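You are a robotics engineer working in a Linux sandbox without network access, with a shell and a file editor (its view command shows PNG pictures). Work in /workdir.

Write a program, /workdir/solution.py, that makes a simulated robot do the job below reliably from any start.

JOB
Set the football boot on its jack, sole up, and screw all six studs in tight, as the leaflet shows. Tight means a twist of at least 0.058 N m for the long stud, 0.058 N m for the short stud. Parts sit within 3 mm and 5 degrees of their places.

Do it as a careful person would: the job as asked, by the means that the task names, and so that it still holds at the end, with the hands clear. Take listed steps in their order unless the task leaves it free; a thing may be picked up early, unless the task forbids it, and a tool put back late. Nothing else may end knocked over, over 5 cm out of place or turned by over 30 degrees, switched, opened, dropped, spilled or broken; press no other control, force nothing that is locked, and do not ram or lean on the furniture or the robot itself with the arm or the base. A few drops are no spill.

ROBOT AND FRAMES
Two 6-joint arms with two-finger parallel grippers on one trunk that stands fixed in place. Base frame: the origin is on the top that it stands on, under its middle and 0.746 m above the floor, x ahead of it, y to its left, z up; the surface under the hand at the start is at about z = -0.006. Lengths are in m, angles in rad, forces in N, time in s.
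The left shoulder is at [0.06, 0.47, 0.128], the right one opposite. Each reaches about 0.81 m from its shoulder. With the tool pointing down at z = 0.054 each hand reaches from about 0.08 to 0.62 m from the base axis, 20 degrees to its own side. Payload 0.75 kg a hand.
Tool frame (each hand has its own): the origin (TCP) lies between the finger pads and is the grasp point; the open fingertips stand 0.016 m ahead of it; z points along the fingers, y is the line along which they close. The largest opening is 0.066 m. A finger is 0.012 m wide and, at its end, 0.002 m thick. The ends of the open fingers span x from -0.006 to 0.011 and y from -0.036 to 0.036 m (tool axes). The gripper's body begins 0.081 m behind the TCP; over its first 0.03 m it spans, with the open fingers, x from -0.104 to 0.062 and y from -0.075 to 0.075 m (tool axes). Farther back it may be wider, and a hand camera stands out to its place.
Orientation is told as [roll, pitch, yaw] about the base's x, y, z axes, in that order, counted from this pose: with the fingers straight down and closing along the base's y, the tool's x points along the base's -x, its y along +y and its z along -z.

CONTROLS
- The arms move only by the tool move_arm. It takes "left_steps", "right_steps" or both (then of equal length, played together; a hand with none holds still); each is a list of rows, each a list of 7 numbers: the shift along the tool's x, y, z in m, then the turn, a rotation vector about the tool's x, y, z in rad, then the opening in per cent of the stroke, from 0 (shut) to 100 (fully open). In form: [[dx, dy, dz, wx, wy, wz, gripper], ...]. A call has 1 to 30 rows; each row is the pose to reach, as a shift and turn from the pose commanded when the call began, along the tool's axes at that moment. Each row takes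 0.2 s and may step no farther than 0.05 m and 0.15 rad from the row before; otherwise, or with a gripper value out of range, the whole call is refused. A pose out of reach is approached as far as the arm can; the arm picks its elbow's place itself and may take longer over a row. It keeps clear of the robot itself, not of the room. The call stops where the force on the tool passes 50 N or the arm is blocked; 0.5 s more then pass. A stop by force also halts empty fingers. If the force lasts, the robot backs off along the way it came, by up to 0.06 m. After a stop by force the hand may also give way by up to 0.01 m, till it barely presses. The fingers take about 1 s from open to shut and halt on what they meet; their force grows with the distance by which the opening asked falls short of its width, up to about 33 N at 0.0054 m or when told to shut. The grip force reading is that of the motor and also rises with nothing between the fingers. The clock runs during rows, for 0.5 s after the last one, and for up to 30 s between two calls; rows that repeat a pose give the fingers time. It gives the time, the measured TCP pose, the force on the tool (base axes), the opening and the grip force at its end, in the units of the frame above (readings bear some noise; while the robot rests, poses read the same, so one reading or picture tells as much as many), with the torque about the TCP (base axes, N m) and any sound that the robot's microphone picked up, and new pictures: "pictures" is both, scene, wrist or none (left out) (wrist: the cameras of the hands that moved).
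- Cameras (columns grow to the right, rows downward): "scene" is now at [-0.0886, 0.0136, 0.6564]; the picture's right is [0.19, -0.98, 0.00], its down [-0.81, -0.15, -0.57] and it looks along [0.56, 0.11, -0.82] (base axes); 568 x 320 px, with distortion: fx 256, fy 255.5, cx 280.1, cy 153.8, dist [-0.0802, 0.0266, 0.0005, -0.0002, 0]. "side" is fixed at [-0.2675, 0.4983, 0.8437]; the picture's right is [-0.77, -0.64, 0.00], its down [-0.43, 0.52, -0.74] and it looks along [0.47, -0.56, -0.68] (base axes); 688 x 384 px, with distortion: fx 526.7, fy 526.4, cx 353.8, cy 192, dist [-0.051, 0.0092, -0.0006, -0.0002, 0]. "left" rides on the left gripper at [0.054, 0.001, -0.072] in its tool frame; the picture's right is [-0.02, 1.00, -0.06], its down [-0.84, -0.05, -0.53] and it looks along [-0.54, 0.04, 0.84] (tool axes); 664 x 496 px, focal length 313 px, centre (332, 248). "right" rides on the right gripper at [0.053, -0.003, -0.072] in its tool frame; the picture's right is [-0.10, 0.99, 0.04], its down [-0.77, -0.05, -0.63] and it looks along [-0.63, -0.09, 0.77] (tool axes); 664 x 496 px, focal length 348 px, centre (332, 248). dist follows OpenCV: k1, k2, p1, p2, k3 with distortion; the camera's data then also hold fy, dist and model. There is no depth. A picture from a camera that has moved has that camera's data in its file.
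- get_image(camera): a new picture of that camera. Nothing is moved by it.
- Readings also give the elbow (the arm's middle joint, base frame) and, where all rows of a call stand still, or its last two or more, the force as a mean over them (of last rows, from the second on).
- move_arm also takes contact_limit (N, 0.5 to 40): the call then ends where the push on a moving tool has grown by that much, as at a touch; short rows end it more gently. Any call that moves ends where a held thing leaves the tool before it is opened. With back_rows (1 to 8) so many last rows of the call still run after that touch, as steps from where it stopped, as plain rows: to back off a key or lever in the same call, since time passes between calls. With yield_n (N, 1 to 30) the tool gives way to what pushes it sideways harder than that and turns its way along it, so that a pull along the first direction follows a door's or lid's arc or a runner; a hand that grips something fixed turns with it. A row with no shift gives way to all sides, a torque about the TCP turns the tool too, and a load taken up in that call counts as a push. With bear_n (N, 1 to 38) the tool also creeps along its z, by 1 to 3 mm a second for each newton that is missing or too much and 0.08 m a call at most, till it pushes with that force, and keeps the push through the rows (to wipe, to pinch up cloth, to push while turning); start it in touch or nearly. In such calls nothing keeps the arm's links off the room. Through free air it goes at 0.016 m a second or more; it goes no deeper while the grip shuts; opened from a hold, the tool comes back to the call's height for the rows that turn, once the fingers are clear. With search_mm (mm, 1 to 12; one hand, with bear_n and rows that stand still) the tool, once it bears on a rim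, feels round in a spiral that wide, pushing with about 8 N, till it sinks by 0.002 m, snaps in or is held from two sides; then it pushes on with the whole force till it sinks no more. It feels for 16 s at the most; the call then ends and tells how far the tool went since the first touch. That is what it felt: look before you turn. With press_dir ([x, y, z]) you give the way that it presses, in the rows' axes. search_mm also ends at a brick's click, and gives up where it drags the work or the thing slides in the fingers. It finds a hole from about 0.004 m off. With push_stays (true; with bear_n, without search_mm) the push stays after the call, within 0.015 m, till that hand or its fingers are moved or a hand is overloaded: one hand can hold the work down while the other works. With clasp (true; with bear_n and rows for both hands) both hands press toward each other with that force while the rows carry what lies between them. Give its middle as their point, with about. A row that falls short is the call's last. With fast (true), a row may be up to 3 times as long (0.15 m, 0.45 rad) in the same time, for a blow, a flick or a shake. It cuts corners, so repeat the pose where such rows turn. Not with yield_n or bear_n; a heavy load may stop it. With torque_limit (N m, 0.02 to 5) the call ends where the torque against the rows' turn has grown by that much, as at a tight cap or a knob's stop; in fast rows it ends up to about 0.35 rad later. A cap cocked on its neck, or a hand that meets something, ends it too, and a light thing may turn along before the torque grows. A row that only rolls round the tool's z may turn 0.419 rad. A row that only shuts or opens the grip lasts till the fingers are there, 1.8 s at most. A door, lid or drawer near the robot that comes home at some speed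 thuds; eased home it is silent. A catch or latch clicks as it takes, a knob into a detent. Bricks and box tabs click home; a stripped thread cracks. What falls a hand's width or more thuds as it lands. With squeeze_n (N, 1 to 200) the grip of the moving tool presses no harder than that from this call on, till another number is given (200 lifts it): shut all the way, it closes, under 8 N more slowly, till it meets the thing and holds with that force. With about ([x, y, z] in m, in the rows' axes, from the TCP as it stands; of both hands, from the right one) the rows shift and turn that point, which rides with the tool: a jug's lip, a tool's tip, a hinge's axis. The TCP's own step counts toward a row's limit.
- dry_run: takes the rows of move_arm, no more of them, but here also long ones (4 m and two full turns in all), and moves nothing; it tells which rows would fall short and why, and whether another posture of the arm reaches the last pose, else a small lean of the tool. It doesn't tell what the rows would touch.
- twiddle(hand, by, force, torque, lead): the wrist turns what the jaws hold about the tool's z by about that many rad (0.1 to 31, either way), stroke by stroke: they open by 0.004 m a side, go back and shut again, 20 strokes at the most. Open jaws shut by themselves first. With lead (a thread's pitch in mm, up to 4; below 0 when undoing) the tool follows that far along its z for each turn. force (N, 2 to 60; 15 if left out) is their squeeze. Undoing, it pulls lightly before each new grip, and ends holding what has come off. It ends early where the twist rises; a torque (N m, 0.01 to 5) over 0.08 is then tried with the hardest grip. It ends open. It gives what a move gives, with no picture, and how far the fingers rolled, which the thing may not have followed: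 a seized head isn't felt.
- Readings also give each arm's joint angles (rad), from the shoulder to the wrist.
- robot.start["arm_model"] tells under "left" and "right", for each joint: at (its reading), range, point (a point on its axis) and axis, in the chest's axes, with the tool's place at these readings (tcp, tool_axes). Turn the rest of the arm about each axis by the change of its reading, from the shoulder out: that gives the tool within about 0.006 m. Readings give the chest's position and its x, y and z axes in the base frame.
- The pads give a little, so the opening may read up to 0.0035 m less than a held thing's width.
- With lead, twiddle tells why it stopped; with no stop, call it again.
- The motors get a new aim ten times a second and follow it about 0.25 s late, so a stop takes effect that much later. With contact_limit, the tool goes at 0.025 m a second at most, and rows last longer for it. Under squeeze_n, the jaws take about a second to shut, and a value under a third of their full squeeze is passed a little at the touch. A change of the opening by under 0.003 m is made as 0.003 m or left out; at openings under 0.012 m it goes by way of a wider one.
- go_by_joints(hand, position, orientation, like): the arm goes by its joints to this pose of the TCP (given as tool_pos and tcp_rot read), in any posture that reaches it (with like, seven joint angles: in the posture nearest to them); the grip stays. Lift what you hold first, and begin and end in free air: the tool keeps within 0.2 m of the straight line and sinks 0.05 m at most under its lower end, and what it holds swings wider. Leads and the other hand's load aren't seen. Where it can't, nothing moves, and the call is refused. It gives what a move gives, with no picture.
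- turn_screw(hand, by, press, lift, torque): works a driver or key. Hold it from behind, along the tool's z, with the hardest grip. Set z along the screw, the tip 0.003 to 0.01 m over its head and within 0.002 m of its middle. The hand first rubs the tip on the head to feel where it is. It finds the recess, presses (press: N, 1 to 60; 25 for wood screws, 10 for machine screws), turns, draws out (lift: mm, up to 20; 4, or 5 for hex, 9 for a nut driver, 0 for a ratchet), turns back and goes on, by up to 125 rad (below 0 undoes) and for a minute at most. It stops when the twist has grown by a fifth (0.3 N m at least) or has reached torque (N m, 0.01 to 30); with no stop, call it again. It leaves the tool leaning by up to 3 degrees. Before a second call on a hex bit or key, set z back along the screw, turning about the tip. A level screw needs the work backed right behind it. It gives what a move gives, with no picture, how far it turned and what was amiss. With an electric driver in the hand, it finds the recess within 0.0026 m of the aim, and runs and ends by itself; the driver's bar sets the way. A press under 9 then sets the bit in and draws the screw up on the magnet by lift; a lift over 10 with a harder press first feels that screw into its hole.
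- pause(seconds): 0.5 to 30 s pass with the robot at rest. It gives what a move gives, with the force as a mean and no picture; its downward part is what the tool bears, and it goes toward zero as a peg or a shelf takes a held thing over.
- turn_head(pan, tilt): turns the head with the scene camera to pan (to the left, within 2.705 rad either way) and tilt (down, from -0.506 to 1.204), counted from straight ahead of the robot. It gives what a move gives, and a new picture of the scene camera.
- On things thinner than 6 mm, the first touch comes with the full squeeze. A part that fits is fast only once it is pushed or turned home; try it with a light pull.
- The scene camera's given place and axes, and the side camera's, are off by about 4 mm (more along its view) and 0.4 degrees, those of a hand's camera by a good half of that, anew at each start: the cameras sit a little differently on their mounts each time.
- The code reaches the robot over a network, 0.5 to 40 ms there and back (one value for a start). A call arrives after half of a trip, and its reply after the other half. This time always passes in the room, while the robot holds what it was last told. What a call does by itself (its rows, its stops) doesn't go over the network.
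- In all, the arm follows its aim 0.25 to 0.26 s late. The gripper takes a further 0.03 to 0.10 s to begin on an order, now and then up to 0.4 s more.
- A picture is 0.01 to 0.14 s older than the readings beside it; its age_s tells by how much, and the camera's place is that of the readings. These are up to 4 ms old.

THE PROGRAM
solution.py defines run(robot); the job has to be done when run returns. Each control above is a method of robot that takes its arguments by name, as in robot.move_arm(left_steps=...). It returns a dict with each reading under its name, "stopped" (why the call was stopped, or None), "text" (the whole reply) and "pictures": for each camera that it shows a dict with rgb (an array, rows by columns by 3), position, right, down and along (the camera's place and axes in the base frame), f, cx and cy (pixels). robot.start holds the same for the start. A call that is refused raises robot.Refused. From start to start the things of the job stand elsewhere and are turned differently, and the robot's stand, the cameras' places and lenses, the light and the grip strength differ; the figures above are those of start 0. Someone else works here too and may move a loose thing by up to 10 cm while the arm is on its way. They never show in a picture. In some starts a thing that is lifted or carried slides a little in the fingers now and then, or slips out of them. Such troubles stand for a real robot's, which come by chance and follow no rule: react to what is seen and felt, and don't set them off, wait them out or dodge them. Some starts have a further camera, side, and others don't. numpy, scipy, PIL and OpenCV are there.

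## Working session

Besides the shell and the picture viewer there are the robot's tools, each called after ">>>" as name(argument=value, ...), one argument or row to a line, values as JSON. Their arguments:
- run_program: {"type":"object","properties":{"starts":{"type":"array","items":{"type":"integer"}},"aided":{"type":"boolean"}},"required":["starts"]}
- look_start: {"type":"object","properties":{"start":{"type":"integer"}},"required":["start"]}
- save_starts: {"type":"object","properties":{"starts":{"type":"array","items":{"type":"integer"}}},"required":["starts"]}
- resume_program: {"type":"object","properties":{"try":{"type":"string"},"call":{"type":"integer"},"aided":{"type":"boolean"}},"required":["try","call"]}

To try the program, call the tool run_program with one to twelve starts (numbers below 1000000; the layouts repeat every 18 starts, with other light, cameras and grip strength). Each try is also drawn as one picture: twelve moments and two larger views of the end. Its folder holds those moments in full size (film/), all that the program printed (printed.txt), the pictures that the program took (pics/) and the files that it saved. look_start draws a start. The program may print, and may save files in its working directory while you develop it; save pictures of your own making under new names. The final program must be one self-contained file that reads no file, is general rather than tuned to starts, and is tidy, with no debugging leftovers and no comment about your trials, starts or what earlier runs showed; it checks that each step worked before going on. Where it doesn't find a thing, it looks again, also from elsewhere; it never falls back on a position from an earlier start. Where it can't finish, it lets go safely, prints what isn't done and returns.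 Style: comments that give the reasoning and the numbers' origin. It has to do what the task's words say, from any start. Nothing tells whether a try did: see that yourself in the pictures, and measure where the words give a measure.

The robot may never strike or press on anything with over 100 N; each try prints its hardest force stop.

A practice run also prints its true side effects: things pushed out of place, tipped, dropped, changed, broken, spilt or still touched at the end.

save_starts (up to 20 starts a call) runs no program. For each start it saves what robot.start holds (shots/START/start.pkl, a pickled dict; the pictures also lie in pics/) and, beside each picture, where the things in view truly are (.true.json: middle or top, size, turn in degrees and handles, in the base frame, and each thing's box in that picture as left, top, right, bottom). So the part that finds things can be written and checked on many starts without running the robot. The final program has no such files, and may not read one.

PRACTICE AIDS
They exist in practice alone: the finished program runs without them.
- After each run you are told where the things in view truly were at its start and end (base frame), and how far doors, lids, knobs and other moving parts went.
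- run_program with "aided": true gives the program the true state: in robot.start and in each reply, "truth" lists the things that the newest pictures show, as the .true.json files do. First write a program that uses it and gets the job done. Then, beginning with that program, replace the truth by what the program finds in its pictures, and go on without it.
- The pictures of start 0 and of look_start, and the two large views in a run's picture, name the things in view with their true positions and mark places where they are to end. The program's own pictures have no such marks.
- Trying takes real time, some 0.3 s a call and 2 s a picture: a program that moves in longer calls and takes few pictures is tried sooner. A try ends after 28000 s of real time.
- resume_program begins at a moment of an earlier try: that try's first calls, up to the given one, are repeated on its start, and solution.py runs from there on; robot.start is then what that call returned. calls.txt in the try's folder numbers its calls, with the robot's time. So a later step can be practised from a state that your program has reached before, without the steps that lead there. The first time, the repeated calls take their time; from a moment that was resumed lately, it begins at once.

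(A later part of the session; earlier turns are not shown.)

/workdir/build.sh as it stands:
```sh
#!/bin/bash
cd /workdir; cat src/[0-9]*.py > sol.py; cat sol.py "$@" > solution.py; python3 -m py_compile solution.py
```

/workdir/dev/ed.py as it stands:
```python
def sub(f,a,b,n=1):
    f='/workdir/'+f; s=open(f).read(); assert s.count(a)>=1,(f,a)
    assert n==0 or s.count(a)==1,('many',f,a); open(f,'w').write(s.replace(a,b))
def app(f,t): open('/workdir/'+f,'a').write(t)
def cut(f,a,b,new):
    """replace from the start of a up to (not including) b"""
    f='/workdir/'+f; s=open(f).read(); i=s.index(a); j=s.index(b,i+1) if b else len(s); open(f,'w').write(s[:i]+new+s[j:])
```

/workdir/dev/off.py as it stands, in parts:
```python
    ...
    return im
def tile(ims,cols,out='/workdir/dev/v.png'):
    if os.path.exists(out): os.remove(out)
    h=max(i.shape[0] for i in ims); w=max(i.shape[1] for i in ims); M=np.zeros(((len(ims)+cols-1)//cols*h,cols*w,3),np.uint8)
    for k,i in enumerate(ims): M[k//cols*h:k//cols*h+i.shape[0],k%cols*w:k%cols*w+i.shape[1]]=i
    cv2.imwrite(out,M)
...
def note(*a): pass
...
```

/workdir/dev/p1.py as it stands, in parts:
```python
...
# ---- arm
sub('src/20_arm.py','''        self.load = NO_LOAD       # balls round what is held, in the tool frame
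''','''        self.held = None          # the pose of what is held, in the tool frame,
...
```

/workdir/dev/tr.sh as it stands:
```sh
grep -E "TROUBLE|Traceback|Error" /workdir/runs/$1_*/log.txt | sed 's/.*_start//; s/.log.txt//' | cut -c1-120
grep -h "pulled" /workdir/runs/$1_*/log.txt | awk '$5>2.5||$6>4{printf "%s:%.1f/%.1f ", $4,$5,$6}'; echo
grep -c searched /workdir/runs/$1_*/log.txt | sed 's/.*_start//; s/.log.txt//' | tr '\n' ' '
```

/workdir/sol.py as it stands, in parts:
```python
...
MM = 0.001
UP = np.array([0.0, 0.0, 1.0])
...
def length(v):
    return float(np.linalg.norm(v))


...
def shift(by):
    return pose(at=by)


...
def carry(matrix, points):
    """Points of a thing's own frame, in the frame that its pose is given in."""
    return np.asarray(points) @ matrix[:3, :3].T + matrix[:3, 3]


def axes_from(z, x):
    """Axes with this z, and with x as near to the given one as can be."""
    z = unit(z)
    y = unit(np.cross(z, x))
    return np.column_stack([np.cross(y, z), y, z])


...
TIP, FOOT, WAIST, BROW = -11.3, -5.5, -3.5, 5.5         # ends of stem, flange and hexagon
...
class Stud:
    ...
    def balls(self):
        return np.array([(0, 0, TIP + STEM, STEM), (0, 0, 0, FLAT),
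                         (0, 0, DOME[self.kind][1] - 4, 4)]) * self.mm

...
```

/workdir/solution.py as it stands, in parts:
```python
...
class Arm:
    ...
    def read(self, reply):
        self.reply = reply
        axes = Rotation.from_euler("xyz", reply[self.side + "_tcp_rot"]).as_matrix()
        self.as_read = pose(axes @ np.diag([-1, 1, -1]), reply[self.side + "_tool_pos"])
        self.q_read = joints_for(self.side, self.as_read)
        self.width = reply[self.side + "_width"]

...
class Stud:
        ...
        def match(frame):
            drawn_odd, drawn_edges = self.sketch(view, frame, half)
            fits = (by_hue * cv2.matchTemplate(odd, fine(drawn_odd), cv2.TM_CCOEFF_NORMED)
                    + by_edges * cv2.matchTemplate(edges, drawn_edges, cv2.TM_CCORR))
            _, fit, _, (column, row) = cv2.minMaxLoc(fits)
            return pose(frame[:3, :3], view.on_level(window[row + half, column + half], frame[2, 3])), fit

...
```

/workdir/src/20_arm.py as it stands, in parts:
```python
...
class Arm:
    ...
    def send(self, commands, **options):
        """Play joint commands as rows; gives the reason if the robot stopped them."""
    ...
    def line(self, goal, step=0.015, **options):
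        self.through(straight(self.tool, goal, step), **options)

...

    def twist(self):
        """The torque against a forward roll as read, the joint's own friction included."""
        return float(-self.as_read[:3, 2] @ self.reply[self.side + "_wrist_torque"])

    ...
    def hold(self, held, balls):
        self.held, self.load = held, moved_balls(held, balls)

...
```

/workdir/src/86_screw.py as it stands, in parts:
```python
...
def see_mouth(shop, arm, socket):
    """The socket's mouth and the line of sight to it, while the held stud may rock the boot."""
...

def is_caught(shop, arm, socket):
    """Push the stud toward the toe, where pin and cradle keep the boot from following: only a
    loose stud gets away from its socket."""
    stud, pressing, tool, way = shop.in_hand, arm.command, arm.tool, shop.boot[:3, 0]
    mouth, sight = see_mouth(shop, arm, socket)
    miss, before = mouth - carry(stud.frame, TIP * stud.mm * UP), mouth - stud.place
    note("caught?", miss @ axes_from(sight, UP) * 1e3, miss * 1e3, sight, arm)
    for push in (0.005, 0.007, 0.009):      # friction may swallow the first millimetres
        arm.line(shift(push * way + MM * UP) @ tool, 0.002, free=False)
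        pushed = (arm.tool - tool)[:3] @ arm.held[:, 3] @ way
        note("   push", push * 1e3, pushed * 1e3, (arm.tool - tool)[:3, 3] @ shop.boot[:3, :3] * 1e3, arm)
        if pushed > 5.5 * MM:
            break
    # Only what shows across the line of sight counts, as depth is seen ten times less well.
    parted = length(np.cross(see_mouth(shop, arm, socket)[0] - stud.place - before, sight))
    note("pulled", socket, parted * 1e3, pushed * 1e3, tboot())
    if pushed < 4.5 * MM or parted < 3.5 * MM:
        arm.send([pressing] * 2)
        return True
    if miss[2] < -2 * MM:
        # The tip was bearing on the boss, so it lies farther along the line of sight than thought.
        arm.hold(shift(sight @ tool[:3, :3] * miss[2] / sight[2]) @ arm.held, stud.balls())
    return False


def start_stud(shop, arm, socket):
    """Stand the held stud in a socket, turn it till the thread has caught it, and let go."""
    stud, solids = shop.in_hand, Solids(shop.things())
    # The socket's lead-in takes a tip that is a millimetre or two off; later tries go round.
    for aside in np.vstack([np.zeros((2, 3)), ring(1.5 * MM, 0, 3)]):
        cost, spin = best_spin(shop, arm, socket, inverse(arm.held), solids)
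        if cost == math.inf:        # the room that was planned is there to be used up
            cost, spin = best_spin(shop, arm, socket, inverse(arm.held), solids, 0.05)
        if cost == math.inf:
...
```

```bash
cd /workdir && cat > /tmp/p7.py <<'EOF'
import sys; sys.path.insert(0,'/workdir/dev')
from ed import *
cut('src/86_screw.py','def is_caught(','def start_stud(','''def is_caught(shop, arm, socket):
    """Push the stud toward the toe, where pin and cradle hold the boot back. It is loose only
    if it gives way lightly and is seen to leave the socket behind.

    Only what shows across the line of sight counts, as depth is seen ten times less well.
    """
    stud, pressing, tool, way = shop.in_hand, arm.command, arm.tool, shop.boot[:3, 0]
    mouth, sight = see_mouth(shop, arm, socket)
    miss, before = mouth - carry(stud.frame, TIP * stud.mm * UP), mouth - stud.place
    note("caught?", miss @ axes_from(sight, UP) * 1e3, miss * 1e3, sight, arm)
    # Sliding reads up to 12 N, friction included, and from 15 N on the heel is levered up.
    # Only a tip that looks off its socket is worth a harder push.
    limit = 12 + 2 * min(4, length(np.cross(miss, sight)) / MM)
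    for push in np.arange(4, 9, 1.5) * MM:
        arm.line(shift(push * way + MM * UP) @ tool, 0.002, free=False)
        pushed, resisted = (arm.tool - tool)[:3] @ arm.held[:, 3] @ way, arm.force(way) > limit
        note("   push", push * 1e3, pushed * 1e3, (arm.tool - tool)[:3, 3] @ shop.boot[:3, :3] * 1e3, arm)
        if resisted or pushed > 5.5 * MM:
            break
    if resisted or pushed < 4.5 * MM or length(
            np.cross(see_mouth(shop, arm, socket)[0] - stud.place - before, sight)) < 3.5 * MM:
        arm.send([pressing] * 2)
        return True
    note("LOOSE", socket)
    if miss[2] < -2 * MM:
        # The tip was bearing on the boss, so it lies farther along the line of sight than thought.
        arm.hold(shift(sight @ tool[:3, :3] * miss[2] / sight[2]) @ arm.held, stud.balls())
    return False


''')
sub('src/20_arm.py','''    def twist(self):''','''    def force(self, way):
        """The force against a push along this way as read, the joints' friction included."""
        return float(-way @ self.reply[self.side + "_wrist_force"])

    def twist(self):''')
EOF
python3 /tmp/p7.py; f() { awk -v a=$2 -v b=$3 '$1>a && $1<b' runs/$1/log.txt | grep -E "down|caught|so |socket|pulled" | cut -c1-135 | sed 's/ sag.*//; s/T\[.*//'; echo; }; f 038_start94 420 482; f 035_start71 522 570;  f 038_start93 568 600
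```

```text
 424  614   so 0.483 0.489 [-0.1   0.67  0.  ] [ 0. -0. -0.]
 424  614 socket 60 0.722 [-0.96  0.86 -0.23]
 431  620 down [-0.89  0.54 -0.02] [ 1.95 -2.6   0.58] w15.8 g33 F[ 0.3 -0.9  6.1] 
 433  623   so 0.445 0.446 [ 0.21 -0.12  0.  ] [-0. -0. -0.]
 433  623 socket 61 0.658 [-0.03 -0.23 -0.57]
 433  624 caught? [-2.22 -0.31  0.52] [-0.88  1.44 -1.58] [ 0.34 -0.38 -0.86] w15.8 g34 F[-1.5 -9.  -1.4] 
 436  627   so 0.431 0.429 [ 0.19 -0.04 -0.  ] [ 0. -0. -0.]
 436  627 socket 62 0.640 [ 0.44 -0.64 -0.55]
 436  627 pulled 2 5.814 5.954 ([0.228, 0.027, 0.069], -83.0, 0)
 439  631   so 0.475 0.477 [-0.54  0.04  0.02] [-0.   -0.    0.02]
 439  631 socket 63 0.704 [ 0.66 -0.16 -0.17]
 445  637 down [-0.42  0.14 -0.27] [ 0.29 -1.08  0.44] w15.8 g32 F[-2.6  3.3  7.4] 
 447  640   so 0.448 0.447 [ 0.22 -0.11 -0.  ] [ 0.    0.   -0.02]
 447  640 socket 64 0.656 [-0.51 -0.19 -0.12]
 447  640 caught? [-1.41  0.46  0.55] [-0.96  0.41 -1.19] [ 0.33 -0.39 -0.86] w15.8 g33 F[-1.6 -6.7 -0.1] 
 450  643   so 0.443 0.435 [ 0.19 -0.08 -0.02] [0.   0.   0.01]
 450  643 socket 65 0.644 [-0.21 -0.68 -0.2 ]
 450  644 pulled 2 5.675 5.574 ([0.227, 0.026, 0.069], -82.0, 0)
 453  648   so 0.488 0.486 [-0.22  0.27 -0.02] [-0. -0. -0.]
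 453  648 socket 66 0.709 [-0.1  -0.39  0.04]
 461  654 down [ 0.27  0.08 -0.55] [ 1.33 -1.69  0.82] w15.8 g33 F[-0.8  1.6  6.8] 
 463  657   so 0.452 0.449 [ 0.15  0.1  -0.02] [ 0.  0. -0.]
 463  657 socket 67 0.655 [-0.4  -0.39 -0.35]
 463  658 caught? [-1.9   0.3   0.55] [-1.14  0.78 -1.45] [ 0.35 -0.38 -0.86] w15.8 g33 F[-1.  -8.3 -0.6] 
 466  661   so 0.450 0.451 [-0.16 -0.07 -0.  ] [-0.  0.  0.]
 466  661 socket 68 0.635 [ 0.06 -0.13 -0.3 ]
 466  662 pulled 2 5.889 6.360 ([0.227, 0.026, 0.069], -82.0, 0)
 469  665   so 0.474 0.475 [ 0.07 -0.01  0.  ] [-0.   -0.    0.02]
 469  665 socket 69 0.703 [-0.29 -0.01  0.15]
 476  671 down [ 0.47  0.32 -0.17] [-1.02  1.51 -0.57] w13.8 g33 F[-2.6  6.5  8.2] 
 478  674   so 0.452 0.452 [ 0.05 -2.77  2.95] [ 0.    0.   -0.54]
 478  674 socket 70 0.660 [ 2.58 -0.91 -0.93]
 478  675 caught? [ 0.96  0.01 -0.2 ] [ 0.45 -0.51  0.7 ] [ 0.38 -0.41 -0.83] w13.8 g33 F[-0.8 -4.7 -0.1] 

 525  778   so 0.468 0.468 [0.38 0.36 0.01] [-0.03 -0.    0.01]
 525  778 socket 61 0.623 [ 0.1  -0.95 -1.56]
 532  788 down [-0.07 -0.29  0.25] [1.01 1.   1.36] w15.4 g33 F[-2.1 -5.7  7.3] 
 534  791   so 0.502 0.512 [ 0.36 -0.19 -0.  ] [-0.    0.    0.12]
 534  791 socket 62 0.586 [1.07 0.28 0.51]
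 534  793 caught? [0.05 0.09 0.85] [ 0.54  0.11 -0.65] [ 0.55  0.21 -0.81] w15.4 g33 F[ -1.4 -12.8   6.9] 
 538  798   so 0.494 0.501 [-0.65  0.3  -0.03] [ 0. -0.  0.]
 538  798 socket 63 0.596 [ 1.06 -0.39  0.16]
 538  799 pulled 0 6.019 7.345 ([0.242, 0.015, 0.064], -99.0, 0)
 541  803   so 0.435 0.432 [ 0.48 -0.4   0.01] [-0.    0.    0.31]
 541  803 socket 64 0.636 [ 1.59 -0.26 -0.43]
 547  812 down [-0.04 -0.49 -0.3 ] [-0.09  2.31  1.54] w13.6 g33 F[-0.6 -0.2  4.9] 
 549  816   so 0.438 0.427 [-0.18  0.26  0.  ] [-0.    0.   -0.02]
 549  816 socket 65 0.573 [ 1.47 -0.18  0.75]
 549  817 caught? [-0.36  3.99  0.42] [ 0.91 -3.88 -0.55] [ 0.57  0.14 -0.81] w13.6 g33 F[ 1.4 -7.7  4.1] 
 553  823   so 0.434 0.429 [ 0.09 -0.6  -0.  ] [ 0.   -0.    0.05]
 553  823 socket 66 0.605 [1.13 0.29 0.63]
 553  824 pulled 0 7.554 7.102 ([0.243, 0.015, 0.064], -99.0, 0)
 556  828   so 0.468 0.461 [-0.08  0.04 -0.  ] [ 0.   -0.    0.02]
 556  828 socket 67 0.635 [1.06 0.39 0.09]
 560  835 down [ 0.35 -0.22 -0.26] [ 2.33 -1.34  1.51] w13.6 g33 F[-3.5 -7.8 10.8] 
 562  838   so 0.451 0.446 [ 0.11  0.11 -0.  ] [ 0.   -0.    0.04]
 562  839 socket 68 0.584 [ 4.19 -1.33  0.09]
 562  839 caught? [-0.02  0.47  1.52] [ 0.99 -0.12 -1.24] [ 0.55  0.21 -0.81] w13.6 g33 F[ -4.1 -15.7   9.3] 
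 566  847   so 0.466 0.465 [ 0.02 -0.03 -0.  ] [-0.  0. -0.]
 566  847 socket 69 0.489 [ 0.95 -0.86  2.19]
 566  848 pulled 0 0.900 2.494 ([0.243, 0.014, 0.065], -98.0, 1)

 572  824   so 0.429 0.431 [-0.06 -0.6   3.86] [-0.   -0.   -0.18]
 572  824 socket 81 0.613 [ 0.34 -0.33  1.22]
 580  833 down [-0.68  0.2  -0.54] [ 1.15  0.35 -0.27] w13.6 g34 F[1.3 0.  7.3] 
 582  837   so 0.456 0.456 [0.22 0.59 0.01] [-0.12 -0.    0.78]
 582  837 socket 82 0.571 [ 1.7   1.49 -0.56]
 582  838 caught? [-0.49  0.72  1.02] [ 0.5   0.62 -1.09] [-0.3   0.61 -0.73] w13.6 g33 F[ 6.4  3.1 -0.9] 
 585  842   so 0.470 0.483 [ 0.13 -0.27  0.  ] [ 0.   -0.   -0.02]
 585  842 socket 83 0.606 [ 1.66  1.78 -0.69]
 585  842 pulled 1 4.567 6.587 ([0.263, -0.094, 0.065], -104.0, 0)
 588  847   so 0.479 0.488 [0.32 0.02 0.  ] [0.   0.   0.05]
 588  847 socket 84 0.638 [ 1.36  1.29 -1.16]
 595  855 down [-0.3  -0.42  0.03] [ 0.76 -0.63  0.12] w12.8 g33 F[-0.6 -4.2  8.2] 
 597  858   so 0.462 0.456 [-0.44 -0.01 -0.01] [0.  0.  0.1]
 597  858 socket 85 0.612 [ 0.39 -0.53  0.46]
 597  858 caught? [-1.72  1.15  1.37] [ 1.28  0.11 -2.12] [-0.31  0.5  -0.81] w12.8 g33 F[5.9 1.9 0.7] 
```

```bash
cd /workdir && cat > dev/final.py <<'EOF'
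"""Build the final solution.py: src without the dev-only lines; report unused names."""
import ast,glob,re
s=''.join(open(f).read() for f in sorted(glob.glob('/workdir/src/[0-9]*.py')))
s=''.join(l for l in s.splitlines(True) if not re.match(r'\s*(note|checkpoint)\(',l)).rstrip()+'\n'
tree=ast.parse(s); open('/workdir/solution.py','w').write(s)
loads={n.id for n in ast.walk(tree) if isinstance(n,ast.Name) and isinstance(n.ctx,ast.Load)}|{n.attr for n in ast.walk(tree) if isinstance(n,ast.Attribute) and isinstance(n.ctx,ast.Load)}
for f in ast.walk(tree):
    if isinstance(f,(ast.FunctionDef,ast.ClassDef)) and f.name not in loads and f.name not in('run','__init__'): print('unused def',f.name)
    if isinstance(f,ast.Attribute) and isinstance(f.ctx,ast.Store) and f.attr not in loads: print('unused attr',f.attr)
    if isinstance(f,ast.alias) and (f.asname or f.name) not in loads: print('unused import',f.name)
    if isinstance(f,ast.FunctionDef):
        names=[n for n in ast.walk(f) if isinstance(n,ast.Name)]; used={n.id for n in names if isinstance(n.ctx,ast.Load)}
        for x in ({n.id for n in names}|{a.arg for a in f.args.args})-used-{'_'}: print('unused local',f.name,x)
for n in tree.body:
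    if isinstance(n,ast.Assign):
        for x in ast.walk(n.targets[0]):
            if isinstance(x,ast.Name) and x.id not in loads: print('unused global',x.id)
print('lines',s.count('\n'),'longest',max(map(len,s.splitlines())),'.no' in re.findall(r'\.no\b',s),re.findall(r'truth|open\(|tboot',s))
EOF
python3 dev/final.py; ./build.sh dev/dbg.py; sed -i 's/^grep -h "pulled".*/grep -c LOOSE \/workdir\/runs\/$1_*\/log.txt | cut -d: -f2 | tr "\\n" " "; echo/' dev/tr.sh
```

```text
unused local take_boot expected
unused local pick_stud before
unused local regrip miss
unused local calibrate attempt
lines 2627 longest 109 False []
```

>>> run_program(
  starts=[102,103,104,105,107,108,109,111,112,115,116,118],
  aided=true,
)

```text
start 102: the program ran to its end; ended at 1394 s after 889 calls; force stops 0; side effects: none; picture: runs/039_start102/film.png
truly, at the start (base frame, m): football boot middle [0.208, 0.14, 0.034], turned -138.0 degrees; long stud middle [0.213, -0.081, 0.002], turned 7.0 degrees; long stud middle [0.369, -0.038, 0.002], turned 11.0 degrees; short stud middle [0.281, -0.045, 0.011], turned -5.0 degrees; short stud middle [0.27, 0.007, 0.011], turned 170.0 degrees; short stud middle [0.38, -0.176, 0.002], turned -93.0 degrees; short stud middle [0.188, -0.14, 0.002], turned -96.0 degrees; leaflet middle [0.529, 0.081, 0.127], turned -71.0 degrees
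truly, at the end (base frame, m): football boot middle [0.264, -0.014, 0.064], turned -82.0 degrees; long stud middle [0.276, 0.051, 0.11], turned 107.0 degrees; long stud middle [0.243, 0.046, 0.109], turned -176.0 degrees; short stud middle [0.287, -0.027, 0.107], turned 123.0 degrees; short stud middle [0.25, -0.076, 0.107], turned 115.0 degrees; short stud middle [0.29, -0.071, 0.107], turned 83.0 degrees; short stud middle [0.248, -0.032, 0.107], turned 150.0 degrees
Done: the boot sits on its jack and all six studs are tight.

start 103: the program ran to its end; ended at 1457 s after 901 calls; force stops 0; side effects: none; picture: runs/039_start103/film.png
truly, at the start (base frame, m): football boot middle [0.363, 0.158, 0.034], turned -167.0 degrees; long stud middle [0.28, 0.068, 0.002], turned -93.0 degrees; long stud middle [0.175, 0.052, 0.002], turned -126.0 degrees; short stud middle [0.333, -0.101, 0.002], turned 142.0 degrees; short stud middle [0.117, -0.195, 0.002], turned -161.0 degrees; short stud middle [0.396, -0.045, 0.002], turned -58.0 degrees; short stud middle [0.388, 0.037, 0.002], turned -30.0 degrees; leaflet middle [0.537, -0.117, 0.128], turned -99.0 degrees
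truly, at the end (base frame, m): football boot middle [0.255, -0.033, 0.065], turned -106.0 degrees; long stud middle [0.26, 0.031, 0.11], turned 10.0 degrees; long stud middle [0.292, 0.022, 0.11], turned 12.0 degrees; short stud middle [0.256, -0.095, 0.108], turned 140.0 degrees; short stud middle [0.272, -0.054, 0.108], turned 140.0 degrees; short stud middle [0.233, -0.043, 0.108], turned -174.0 degrees; short stud middle [0.218, -0.084, 0.107], turned 144.0 degrees
Done: the boot sits on its jack and all six studs are tight.

start 104: the program ran to its end; ended at 1444 s after 891 calls; force stops 0; side effects: none; picture: runs/039_start104/film.png
truly, at the start (base frame, m): football boot middle [0.236, 0.244, 0.035], turned 175.0 degrees; long stud middle [0.315, -0.022, 0.003], turned 5.0 degrees; long stud middle [0.193, -0.117, 0.003], turned 5.0 degrees; short stud middle [0.254, -0.109, 0.003], turned -33.0 degrees; short stud middle [0.373, -0.169, 0.003], turned -127.0 degrees; short stud middle [0.179, -0.015, 0.003], turned 160.0 degrees; short stud middle [0.268, 0.103, 0.003], turned 45.0 degrees; leaflet middle [0.524, -0.055, 0.128], turned -95.0 degrees
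truly, at the end (base frame, m): football boot middle [0.239, -0.001, 0.066], turned -97.0 degrees; long stud middle [0.234, 0.065, 0.113], turned 116.0 degrees; long stud middle [0.268, 0.061, 0.113], turned 128.0 degrees; short stud middle [0.259, -0.019, 0.11], turned 104.0 degrees; short stud middle [0.218, -0.014, 0.11], turned -74.0 degrees; short stud middle [0.209, -0.058, 0.11], turned 143.0 degrees; short stud middle [0.25, -0.063, 0.11], turned -105.0 degrees
Done: the boot sits on its jack and all six studs are tight.

start 105: the program ran to its end; ended at 1443 s after 873 calls; force stops 0; side effects: none; picture: runs/039_start105/film.png
truly, at the start (base frame, m): football boot middle [0.155, 0.234, 0.038], turned -175.0 degrees; long stud middle [0.184, -0.168, 0.006], turned -51.0 degrees; long stud middle [0.414, -0.069, 0.006], turned 37.0 degrees; short stud middle [0.228, -0.29, 0.006], turned 100.0 degrees; short stud middle [0.269, 0.0, 0.016], turned -180.0 degrees; short stud middle [0.336, 0.09, 0.006], turned -157.0 degrees; short stud middle [0.221, -0.112, 0.006], turned 48.0 degrees; leaflet middle [0.532, 0.055, 0.131], turned -84.0 degrees
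truly, at the end (base frame, m): football boot middle [0.247, 0.025, 0.069], turned -83.0 degrees; long stud middle [0.226, 0.086, 0.115], turned 112.0 degrees; long stud middle [0.26, 0.09, 0.115], turned 70.0 degrees; short stud middle [0.233, -0.038, 0.112], turned 79.0 degrees; short stud middle [0.271, 0.012, 0.113], turned -23.0 degrees; short stud middle [0.231, 0.007, 0.113], turned -62.0 degrees; short stud middle [0.274, -0.033, 0.112], turned 69.0 degrees
Done: the boot sits on its jack and all six studs are tight.

start 107: the program ran to its end; ended at 1326 s after 824 calls; force stops 1, the hardest at 60 N; side effects: none; picture: runs/039_start107/film.png
truly, at the start (base frame, m): football boot middle [0.173, 0.209, 0.033], turned -134.0 degrees; long stud middle [0.094, -0.102, 0.001], turned 89.0 degrees; long stud middle [0.127, -0.245, 0.001], turned -179.0 degrees; short stud middle [0.372, 0.034, 0.001], turned 112.0 degrees; short stud middle [0.091, -0.159, 0.001], turned -101.0 degrees; short stud middle [0.163, 0.009, 0.001], turned 109.0 degrees; short stud middle [0.161, -0.268, 0.001], turned -127.0 degrees
truly, at the end (base frame, m): football boot middle [0.242, 0.015, 0.064], turned -100.0 degrees; long stud middle [0.241, 0.081, 0.11], turned -53.0 degrees; long stud middle [0.275, 0.075, 0.11], turned 89.0 degrees; short stud middle [0.262, -0.004, 0.108], turned -32.0 degrees; short stud middle [0.211, -0.04, 0.108], turned -8.0 degrees; short stud middle [0.222, 0.003, 0.108], turned 163.0 degrees; short stud middle [0.251, -0.047, 0.107], turned 80.0 degrees
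Done: the boot sits on its jack and all six studs are tight.

start 108: the program ran to its end; ended at 1691 s after 1030 calls; force stops 0; side effects: none; picture: runs/039_start108/film.png
truly, at the start (base frame, m): football boot middle [0.278, 0.18, 0.034], turned -162.0 degrees; long stud middle [0.246, -0.271, 0.002], turned -180.0 degrees; long stud middle [0.353, -0.266, 0.002], turned 103.0 degrees; short stud middle [0.303, 0.022, 0.011], turned 146.0 degrees; short stud middle [0.208, -0.091, 0.002], turned 4.0 degrees; short stud middle [0.258, -0.304, 0.002], turned -148.0 degrees; short stud middle [0.328, -0.309, 0.002], turned -128.0 degrees; leaflet middle [0.494, -0.037, 0.127], turned -77.0 degrees
truly, at the end (base frame, m): football boot middle [0.263, -0.015, 0.065], turned -78.0 degrees; long stud middle [0.237, 0.045, 0.112], turned -87.0 degrees; long stud middle [0.27, 0.052, 0.112], turned -13.0 degrees; short stud middle [0.249, -0.034, 0.109], turned -166.0 degrees; short stud middle [0.255, -0.079, 0.109], turned -87.0 degrees; short stud middle [0.295, -0.07, 0.109], turned 65.0 degrees; short stud middle [0.289, -0.026, 0.109], turned 36.0 degrees
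Done: the boot sits on its jack and all six studs are tight.

start 109: the program ran to its end; ended at 1314 s after 826 calls; force stops 0; side effects: none; picture: runs/039_start109/film.png
truly, at the start (base frame, m): football boot middle [0.365, 0.205, 0.028], turned 166.0 degrees; long stud middle [0.23, -0.145, -0.003], turned 159.0 degrees; long stud middle [0.444, 0.109, -0.003], turned 175.0 degrees; short stud middle [0.306, 0.016, 0.007], turned 74.0 degrees; short stud middle [0.21, -0.217, -0.003], turned 19.0 degrees; short stud middle [0.223, -0.004, -0.003], turned -59.0 degrees; short stud middle [0.475, 0.043, -0.003], turned 160.0 degrees; leaflet middle [0.605, 0.038, 0.123], turned -91.0 degrees
truly, at the end (base frame, m): football boot middle [0.328, 0.041, 0.058], turned -91.0 degrees; long stud middle [0.317, 0.102, 0.101], turned -161.0 degrees; long stud middle [0.349, 0.101, 0.102], turned 65.0 degrees; short stud middle [0.349, 0.025, 0.099], turned 66.0 degrees; short stud middle [0.31, 0.026, 0.099], turned -160.0 degrees; short stud middle [0.306, -0.016, 0.099], turned -171.0 degrees; short stud middle [0.344, -0.017, 0.099], turned 74.0 degrees
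Done: the boot sits on its jack and all six studs are tight.

start 111: the program ran to its end; ended at 1399 s after 859 calls; force stops 0; side effects: none; picture: runs/039_start111/film.png
truly, at the start (base frame, m): football boot middle [0.241, 0.068, 0.035], turned -172.0 degrees; long stud middle [0.208, -0.017, 0.004], turned 18.0 degrees; long stud middle [0.294, -0.23, 0.004], turned 125.0 degrees; short stud middle [0.348, -0.078, 0.004], turned -94.0 degrees; short stud middle [0.35, -0.211, 0.004], turned -153.0 degrees; short stud middle [0.343, -0.126, 0.004], turned -113.0 degrees; short stud middle [0.125, -0.242, 0.004], turned 139.0 degrees; leaflet middle [0.551, -0.174, 0.129], turned -99.0 degrees
truly, at the end (base frame, m): football boot middle [0.262, -0.094, 0.065], turned -105.0 degrees; long stud middle [0.298, -0.04, 0.11], turned 86.0 degrees; long stud middle [0.266, -0.031, 0.11], turned -83.0 degrees; short stud middle [0.226, -0.145, 0.107], turned -100.0 degrees; short stud middle [0.264, -0.155, 0.107], turned 29.0 degrees; short stud middle [0.241, -0.104, 0.107], turned -155.0 degrees; short stud middle [0.279, -0.114, 0.108], turned 67.0 degrees; leaflet middle [0.551, -0.174, 0.129], turned -99.0 degrees
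Done: the boot sits on its jack and all six studs are tight.

start 112: the program ran to its end; ended at 1180 s after 762 calls; force stops 0; side effects: none; picture: runs/039_start112/film.png
truly, at the start (base frame, m): football boot middle [0.157, 0.244, 0.038], turned -111.0 degrees; long stud middle [0.296, 0.055, 0.004], turned 84.0 degrees; long stud middle [0.34, -0.04, 0.004], turned -82.0 degrees; short stud middle [0.153, 0.032, 0.004], turned 70.0 degrees; short stud middle [0.384, -0.156, 0.004], turned -48.0 degrees; short stud middle [0.298, 0.141, 0.004], turned -5.0 degrees; short stud middle [0.253, -0.081, 0.004], turned -77.0 degrees; leaflet middle [0.503, 0.044, 0.129], turned -76.0 degrees
truly, at the end (base frame, m): football boot middle [0.227, 0.027, 0.069], turned -83.0 degrees; long stud middle [0.207, 0.091, 0.117], turned -91.0 degrees; long stud middle [0.241, 0.095, 0.117], turned -56.0 degrees; short stud middle [0.252, 0.014, 0.114], turned 46.0 degrees; short stud middle [0.254, -0.032, 0.114], turned 41.0 degrees; short stud middle [0.211, 0.009, 0.114], turned -128.0 degrees; short stud middle [0.213, -0.037, 0.114], turned 65.0 degrees
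Done: the boot sits on its jack and all six studs are tight.

start 115: the program ran to its end; ended at 1375 s after 840 calls; force stops 0; side effects: none; picture: runs/039_start115/film.png
truly, at the start (base frame, m): football boot middle [0.287, 0.248, 0.032], turned -110.0 degrees; long stud middle [0.265, -0.012, 0.001], turned -67.0 degrees; long stud middle [0.237, 0.04, 0.001], turned 105.0 degrees; short stud middle [0.224, -0.047, 0.001], turned -122.0 degrees; short stud middle [0.47, -0.179, 0.001], turned 62.0 degrees; short stud middle [0.286, 0.102, 0.01], turned 49.0 degrees; short stud middle [0.483, -0.114, 0.001], turned -61.0 degrees; leaflet middle [0.612, 0.174, 0.126], turned -80.0 degrees
truly, at the end (base frame, m): football boot middle [0.318, 0.059, 0.061], turned -83.0 degrees; long stud middle [0.299, 0.118, 0.105], turned 6.0 degrees; long stud middle [0.331, 0.121, 0.105], turned -136.0 degrees; short stud middle [0.302, 0.042, 0.102], turned -94.0 degrees; short stud middle [0.304, -0.001, 0.102], turned 81.0 degrees; short stud middle [0.341, 0.046, 0.103], turned 174.0 degrees; short stud middle [0.342, 0.004, 0.102], turned 30.0 degrees
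Done: the boot sits on its jack and all six studs are tight.

start 116: the program ran to its end; ended at 1468 s after 884 calls; force stops 0; side effects: none; picture: runs/039_start116/film.png
truly, at the start (base frame, m): football boot middle [0.276, 0.222, 0.037], turned -154.0 degrees; long stud middle [0.194, -0.173, 0.005], turned 167.0 degrees; long stud middle [0.287, -0.052, 0.015], turned -51.0 degrees; short stud middle [0.308, -0.163, 0.005], turned 40.0 degrees; short stud middle [0.368, -0.079, 0.005], turned 149.0 degrees; short stud middle [0.229, 0.08, 0.005], turned 148.0 degrees; short stud middle [0.291, -0.323, 0.005], turned 81.0 degrees; leaflet middle [0.532, -0.184, 0.131], turned -98.0 degrees
truly, at the end (base frame, m): football boot middle [0.29, -0.025, 0.066], turned -98.0 degrees; long stud middle [0.286, 0.037, 0.111], turned 144.0 degrees; long stud middle [0.319, 0.033, 0.111], turned -87.0 degrees; short stud middle [0.3, -0.086, 0.108], turned 104.0 degrees; short stud middle [0.27, -0.038, 0.108], turned 62.0 degrees; short stud middle [0.309, -0.043, 0.109], turned 26.0 degrees; short stud middle [0.261, -0.08, 0.108], turned 103.0 degrees; leaflet middle [0.532, -0.184, 0.131], turned -98.0 degrees
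Done: the boot sits on its jack and all six studs are tight.

start 118: the program ran to its end; ended at 1293 s after 789 calls; force stops 0; side effects: none; picture: runs/039_start118/film.png
truly, at the start (base frame, m): football boot middle [0.219, 0.256, 0.033], turned -104.0 degrees; long stud middle [0.378, -0.231, 0.001], turned 82.0 degrees; long stud middle [0.285, -0.225, 0.001], turned 105.0 degrees; short stud middle [0.405, 0.096, 0.001], turned -136.0 degrees; short stud middle [0.398, -0.054, 0.001], turned -13.0 degrees; short stud middle [0.281, 0.056, 0.01], turned -9.0 degrees; short stud middle [0.207, -0.093, 0.001], turned -161.0 degrees; leaflet middle [0.581, 0.027, 0.126], turned -90.0 degrees
truly, at the end (base frame, m): football boot middle [0.283, 0.036, 0.064], turned -91.0 degrees; long stud middle [0.27, 0.101, 0.11], turned 157.0 degrees; long stud middle [0.304, 0.1, 0.11], turned -117.0 degrees; short stud middle [0.305, 0.021, 0.108], turned -10.0 degrees; short stud middle [0.301, -0.024, 0.108], turned -112.0 degrees; short stud middle [0.264, 0.021, 0.108], turned 134.0 degrees; short stud middle [0.26, -0.024, 0.108], turned 40.0 degrees
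Done: the boot sits on its jack and all six studs are tight.
```

```bash
cd /workdir && dev/tr.sh 039
```

```text
102: 412  705 TROUBLE the fingers have no hold on the standing stud
103: 560  900 TROUBLE the short stud sits badly in the fingers
105: 200  431 TROUBLE the sole is not to be seen where it should be
105: 345  589 TROUBLE a short stud no longer lies as it was seen
107: 124  279 TROUBLE the right arm was stopped in row 15 (right hand): the arm was blocked; the commanded pose is now t
107: 715 1119 TROUBLE the right arm was stopped in row 3 (right hand): the force on the tool passed its limit at 60 N (t
108: 246  490 TROUBLE the short stud sits badly in the fingers
108: 338  638 TROUBLE the thread does not catch the short stud
111: 168  342 TROUBLE the left arm was stopped in row 13 (left hand): the held thing left the tool; the commanded pose i
116: 304  561 TROUBLE a short stud no longer lies as it was seen
118: 272  504 TROUBLE the fingers did not close on the short stud
2 1 1 1 0 6 0 0 0 0 0 0 
102:1 103:1 104:1 105:1 107:1 108:1 109:2 111:1 112:1 115:3 116:1 118:1 
```

```bash
cd /workdir && ls && wc -l src/* && cat dev/final.py
```

```text
__pycache__
build.sh
dev
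pics
runs
shots
sol.py
solution.py
src
start0
    24 src/00_head.py
   240 src/10_geometry.py
   291 src/20_arm.py
   199 src/30_view.py
   263 src/40_bench.py
   246 src/50_boot.py
   243 src/60_studs.py
   156 src/70_workshop.py
   291 src/80_mount.py
   313 src/84_fetch.py
   311 src/86_screw.py
    80 src/90_run.py
  2657 total
"""Build the final solution.py: src without the dev-only lines; report unused names."""
import ast,glob,re
s=''.join(open(f).read() for f in sorted(glob.glob('/workdir/src/[0-9]*.py')))
s=''.join(l for l in s.splitlines(True) if not re.match(r'\s*(note|checkpoint)\(',l)).rstrip()+'\n'
tree=ast.parse(s); open('/workdir/solution.py','w').write(s)
loads={n.id for n in ast.walk(tree) if isinstance(n,ast.Name) and isinstance(n.ctx,ast.Load)}|{n.attr for n in ast.walk(tree) if isinstance(n,ast.Attribute) and isinstance(n.ctx,ast.Load)}
for f in ast.walk(tree):
    if isinstance(f,(ast.FunctionDef,ast.ClassDef)) and f.name not in loads and f.name not in('run','__init__'): print('unused def',f.name)
    if isinstance(f,ast.Attribute) and isinstance(f.ctx,ast.Store) and f.attr not in loads: print('unused attr',f.attr)
    if isinstance(f,ast.alias) and (f.asname or f.name) not in loads: print('unused import',f.name)
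    if isinstance(f,ast.FunctionDef):
        names=[n for n in ast.walk(f) if isinstance(n,ast.Name)]; used={n.id for n in names if isinstance(n.ctx,ast.Load)}
        for x in ({n.id for n in names}|{a.arg for a in f.args.args})-used-{'_'}: print('unused local',f.name,x)
for n in tree.body:
    if isinstance(n,ast.Assign):
        for x in ast.walk(n.targets[0]):
            if isinstance(x,ast.Name) and x.id not in loads: print('unused global',x.id)
print('lines',s.count('\n'),'longest',max(map(len,s.splitlines())),'.no' in re.findall(r'\.no\b',s),re.findall(r'truth|open\(|tboot',s))
```

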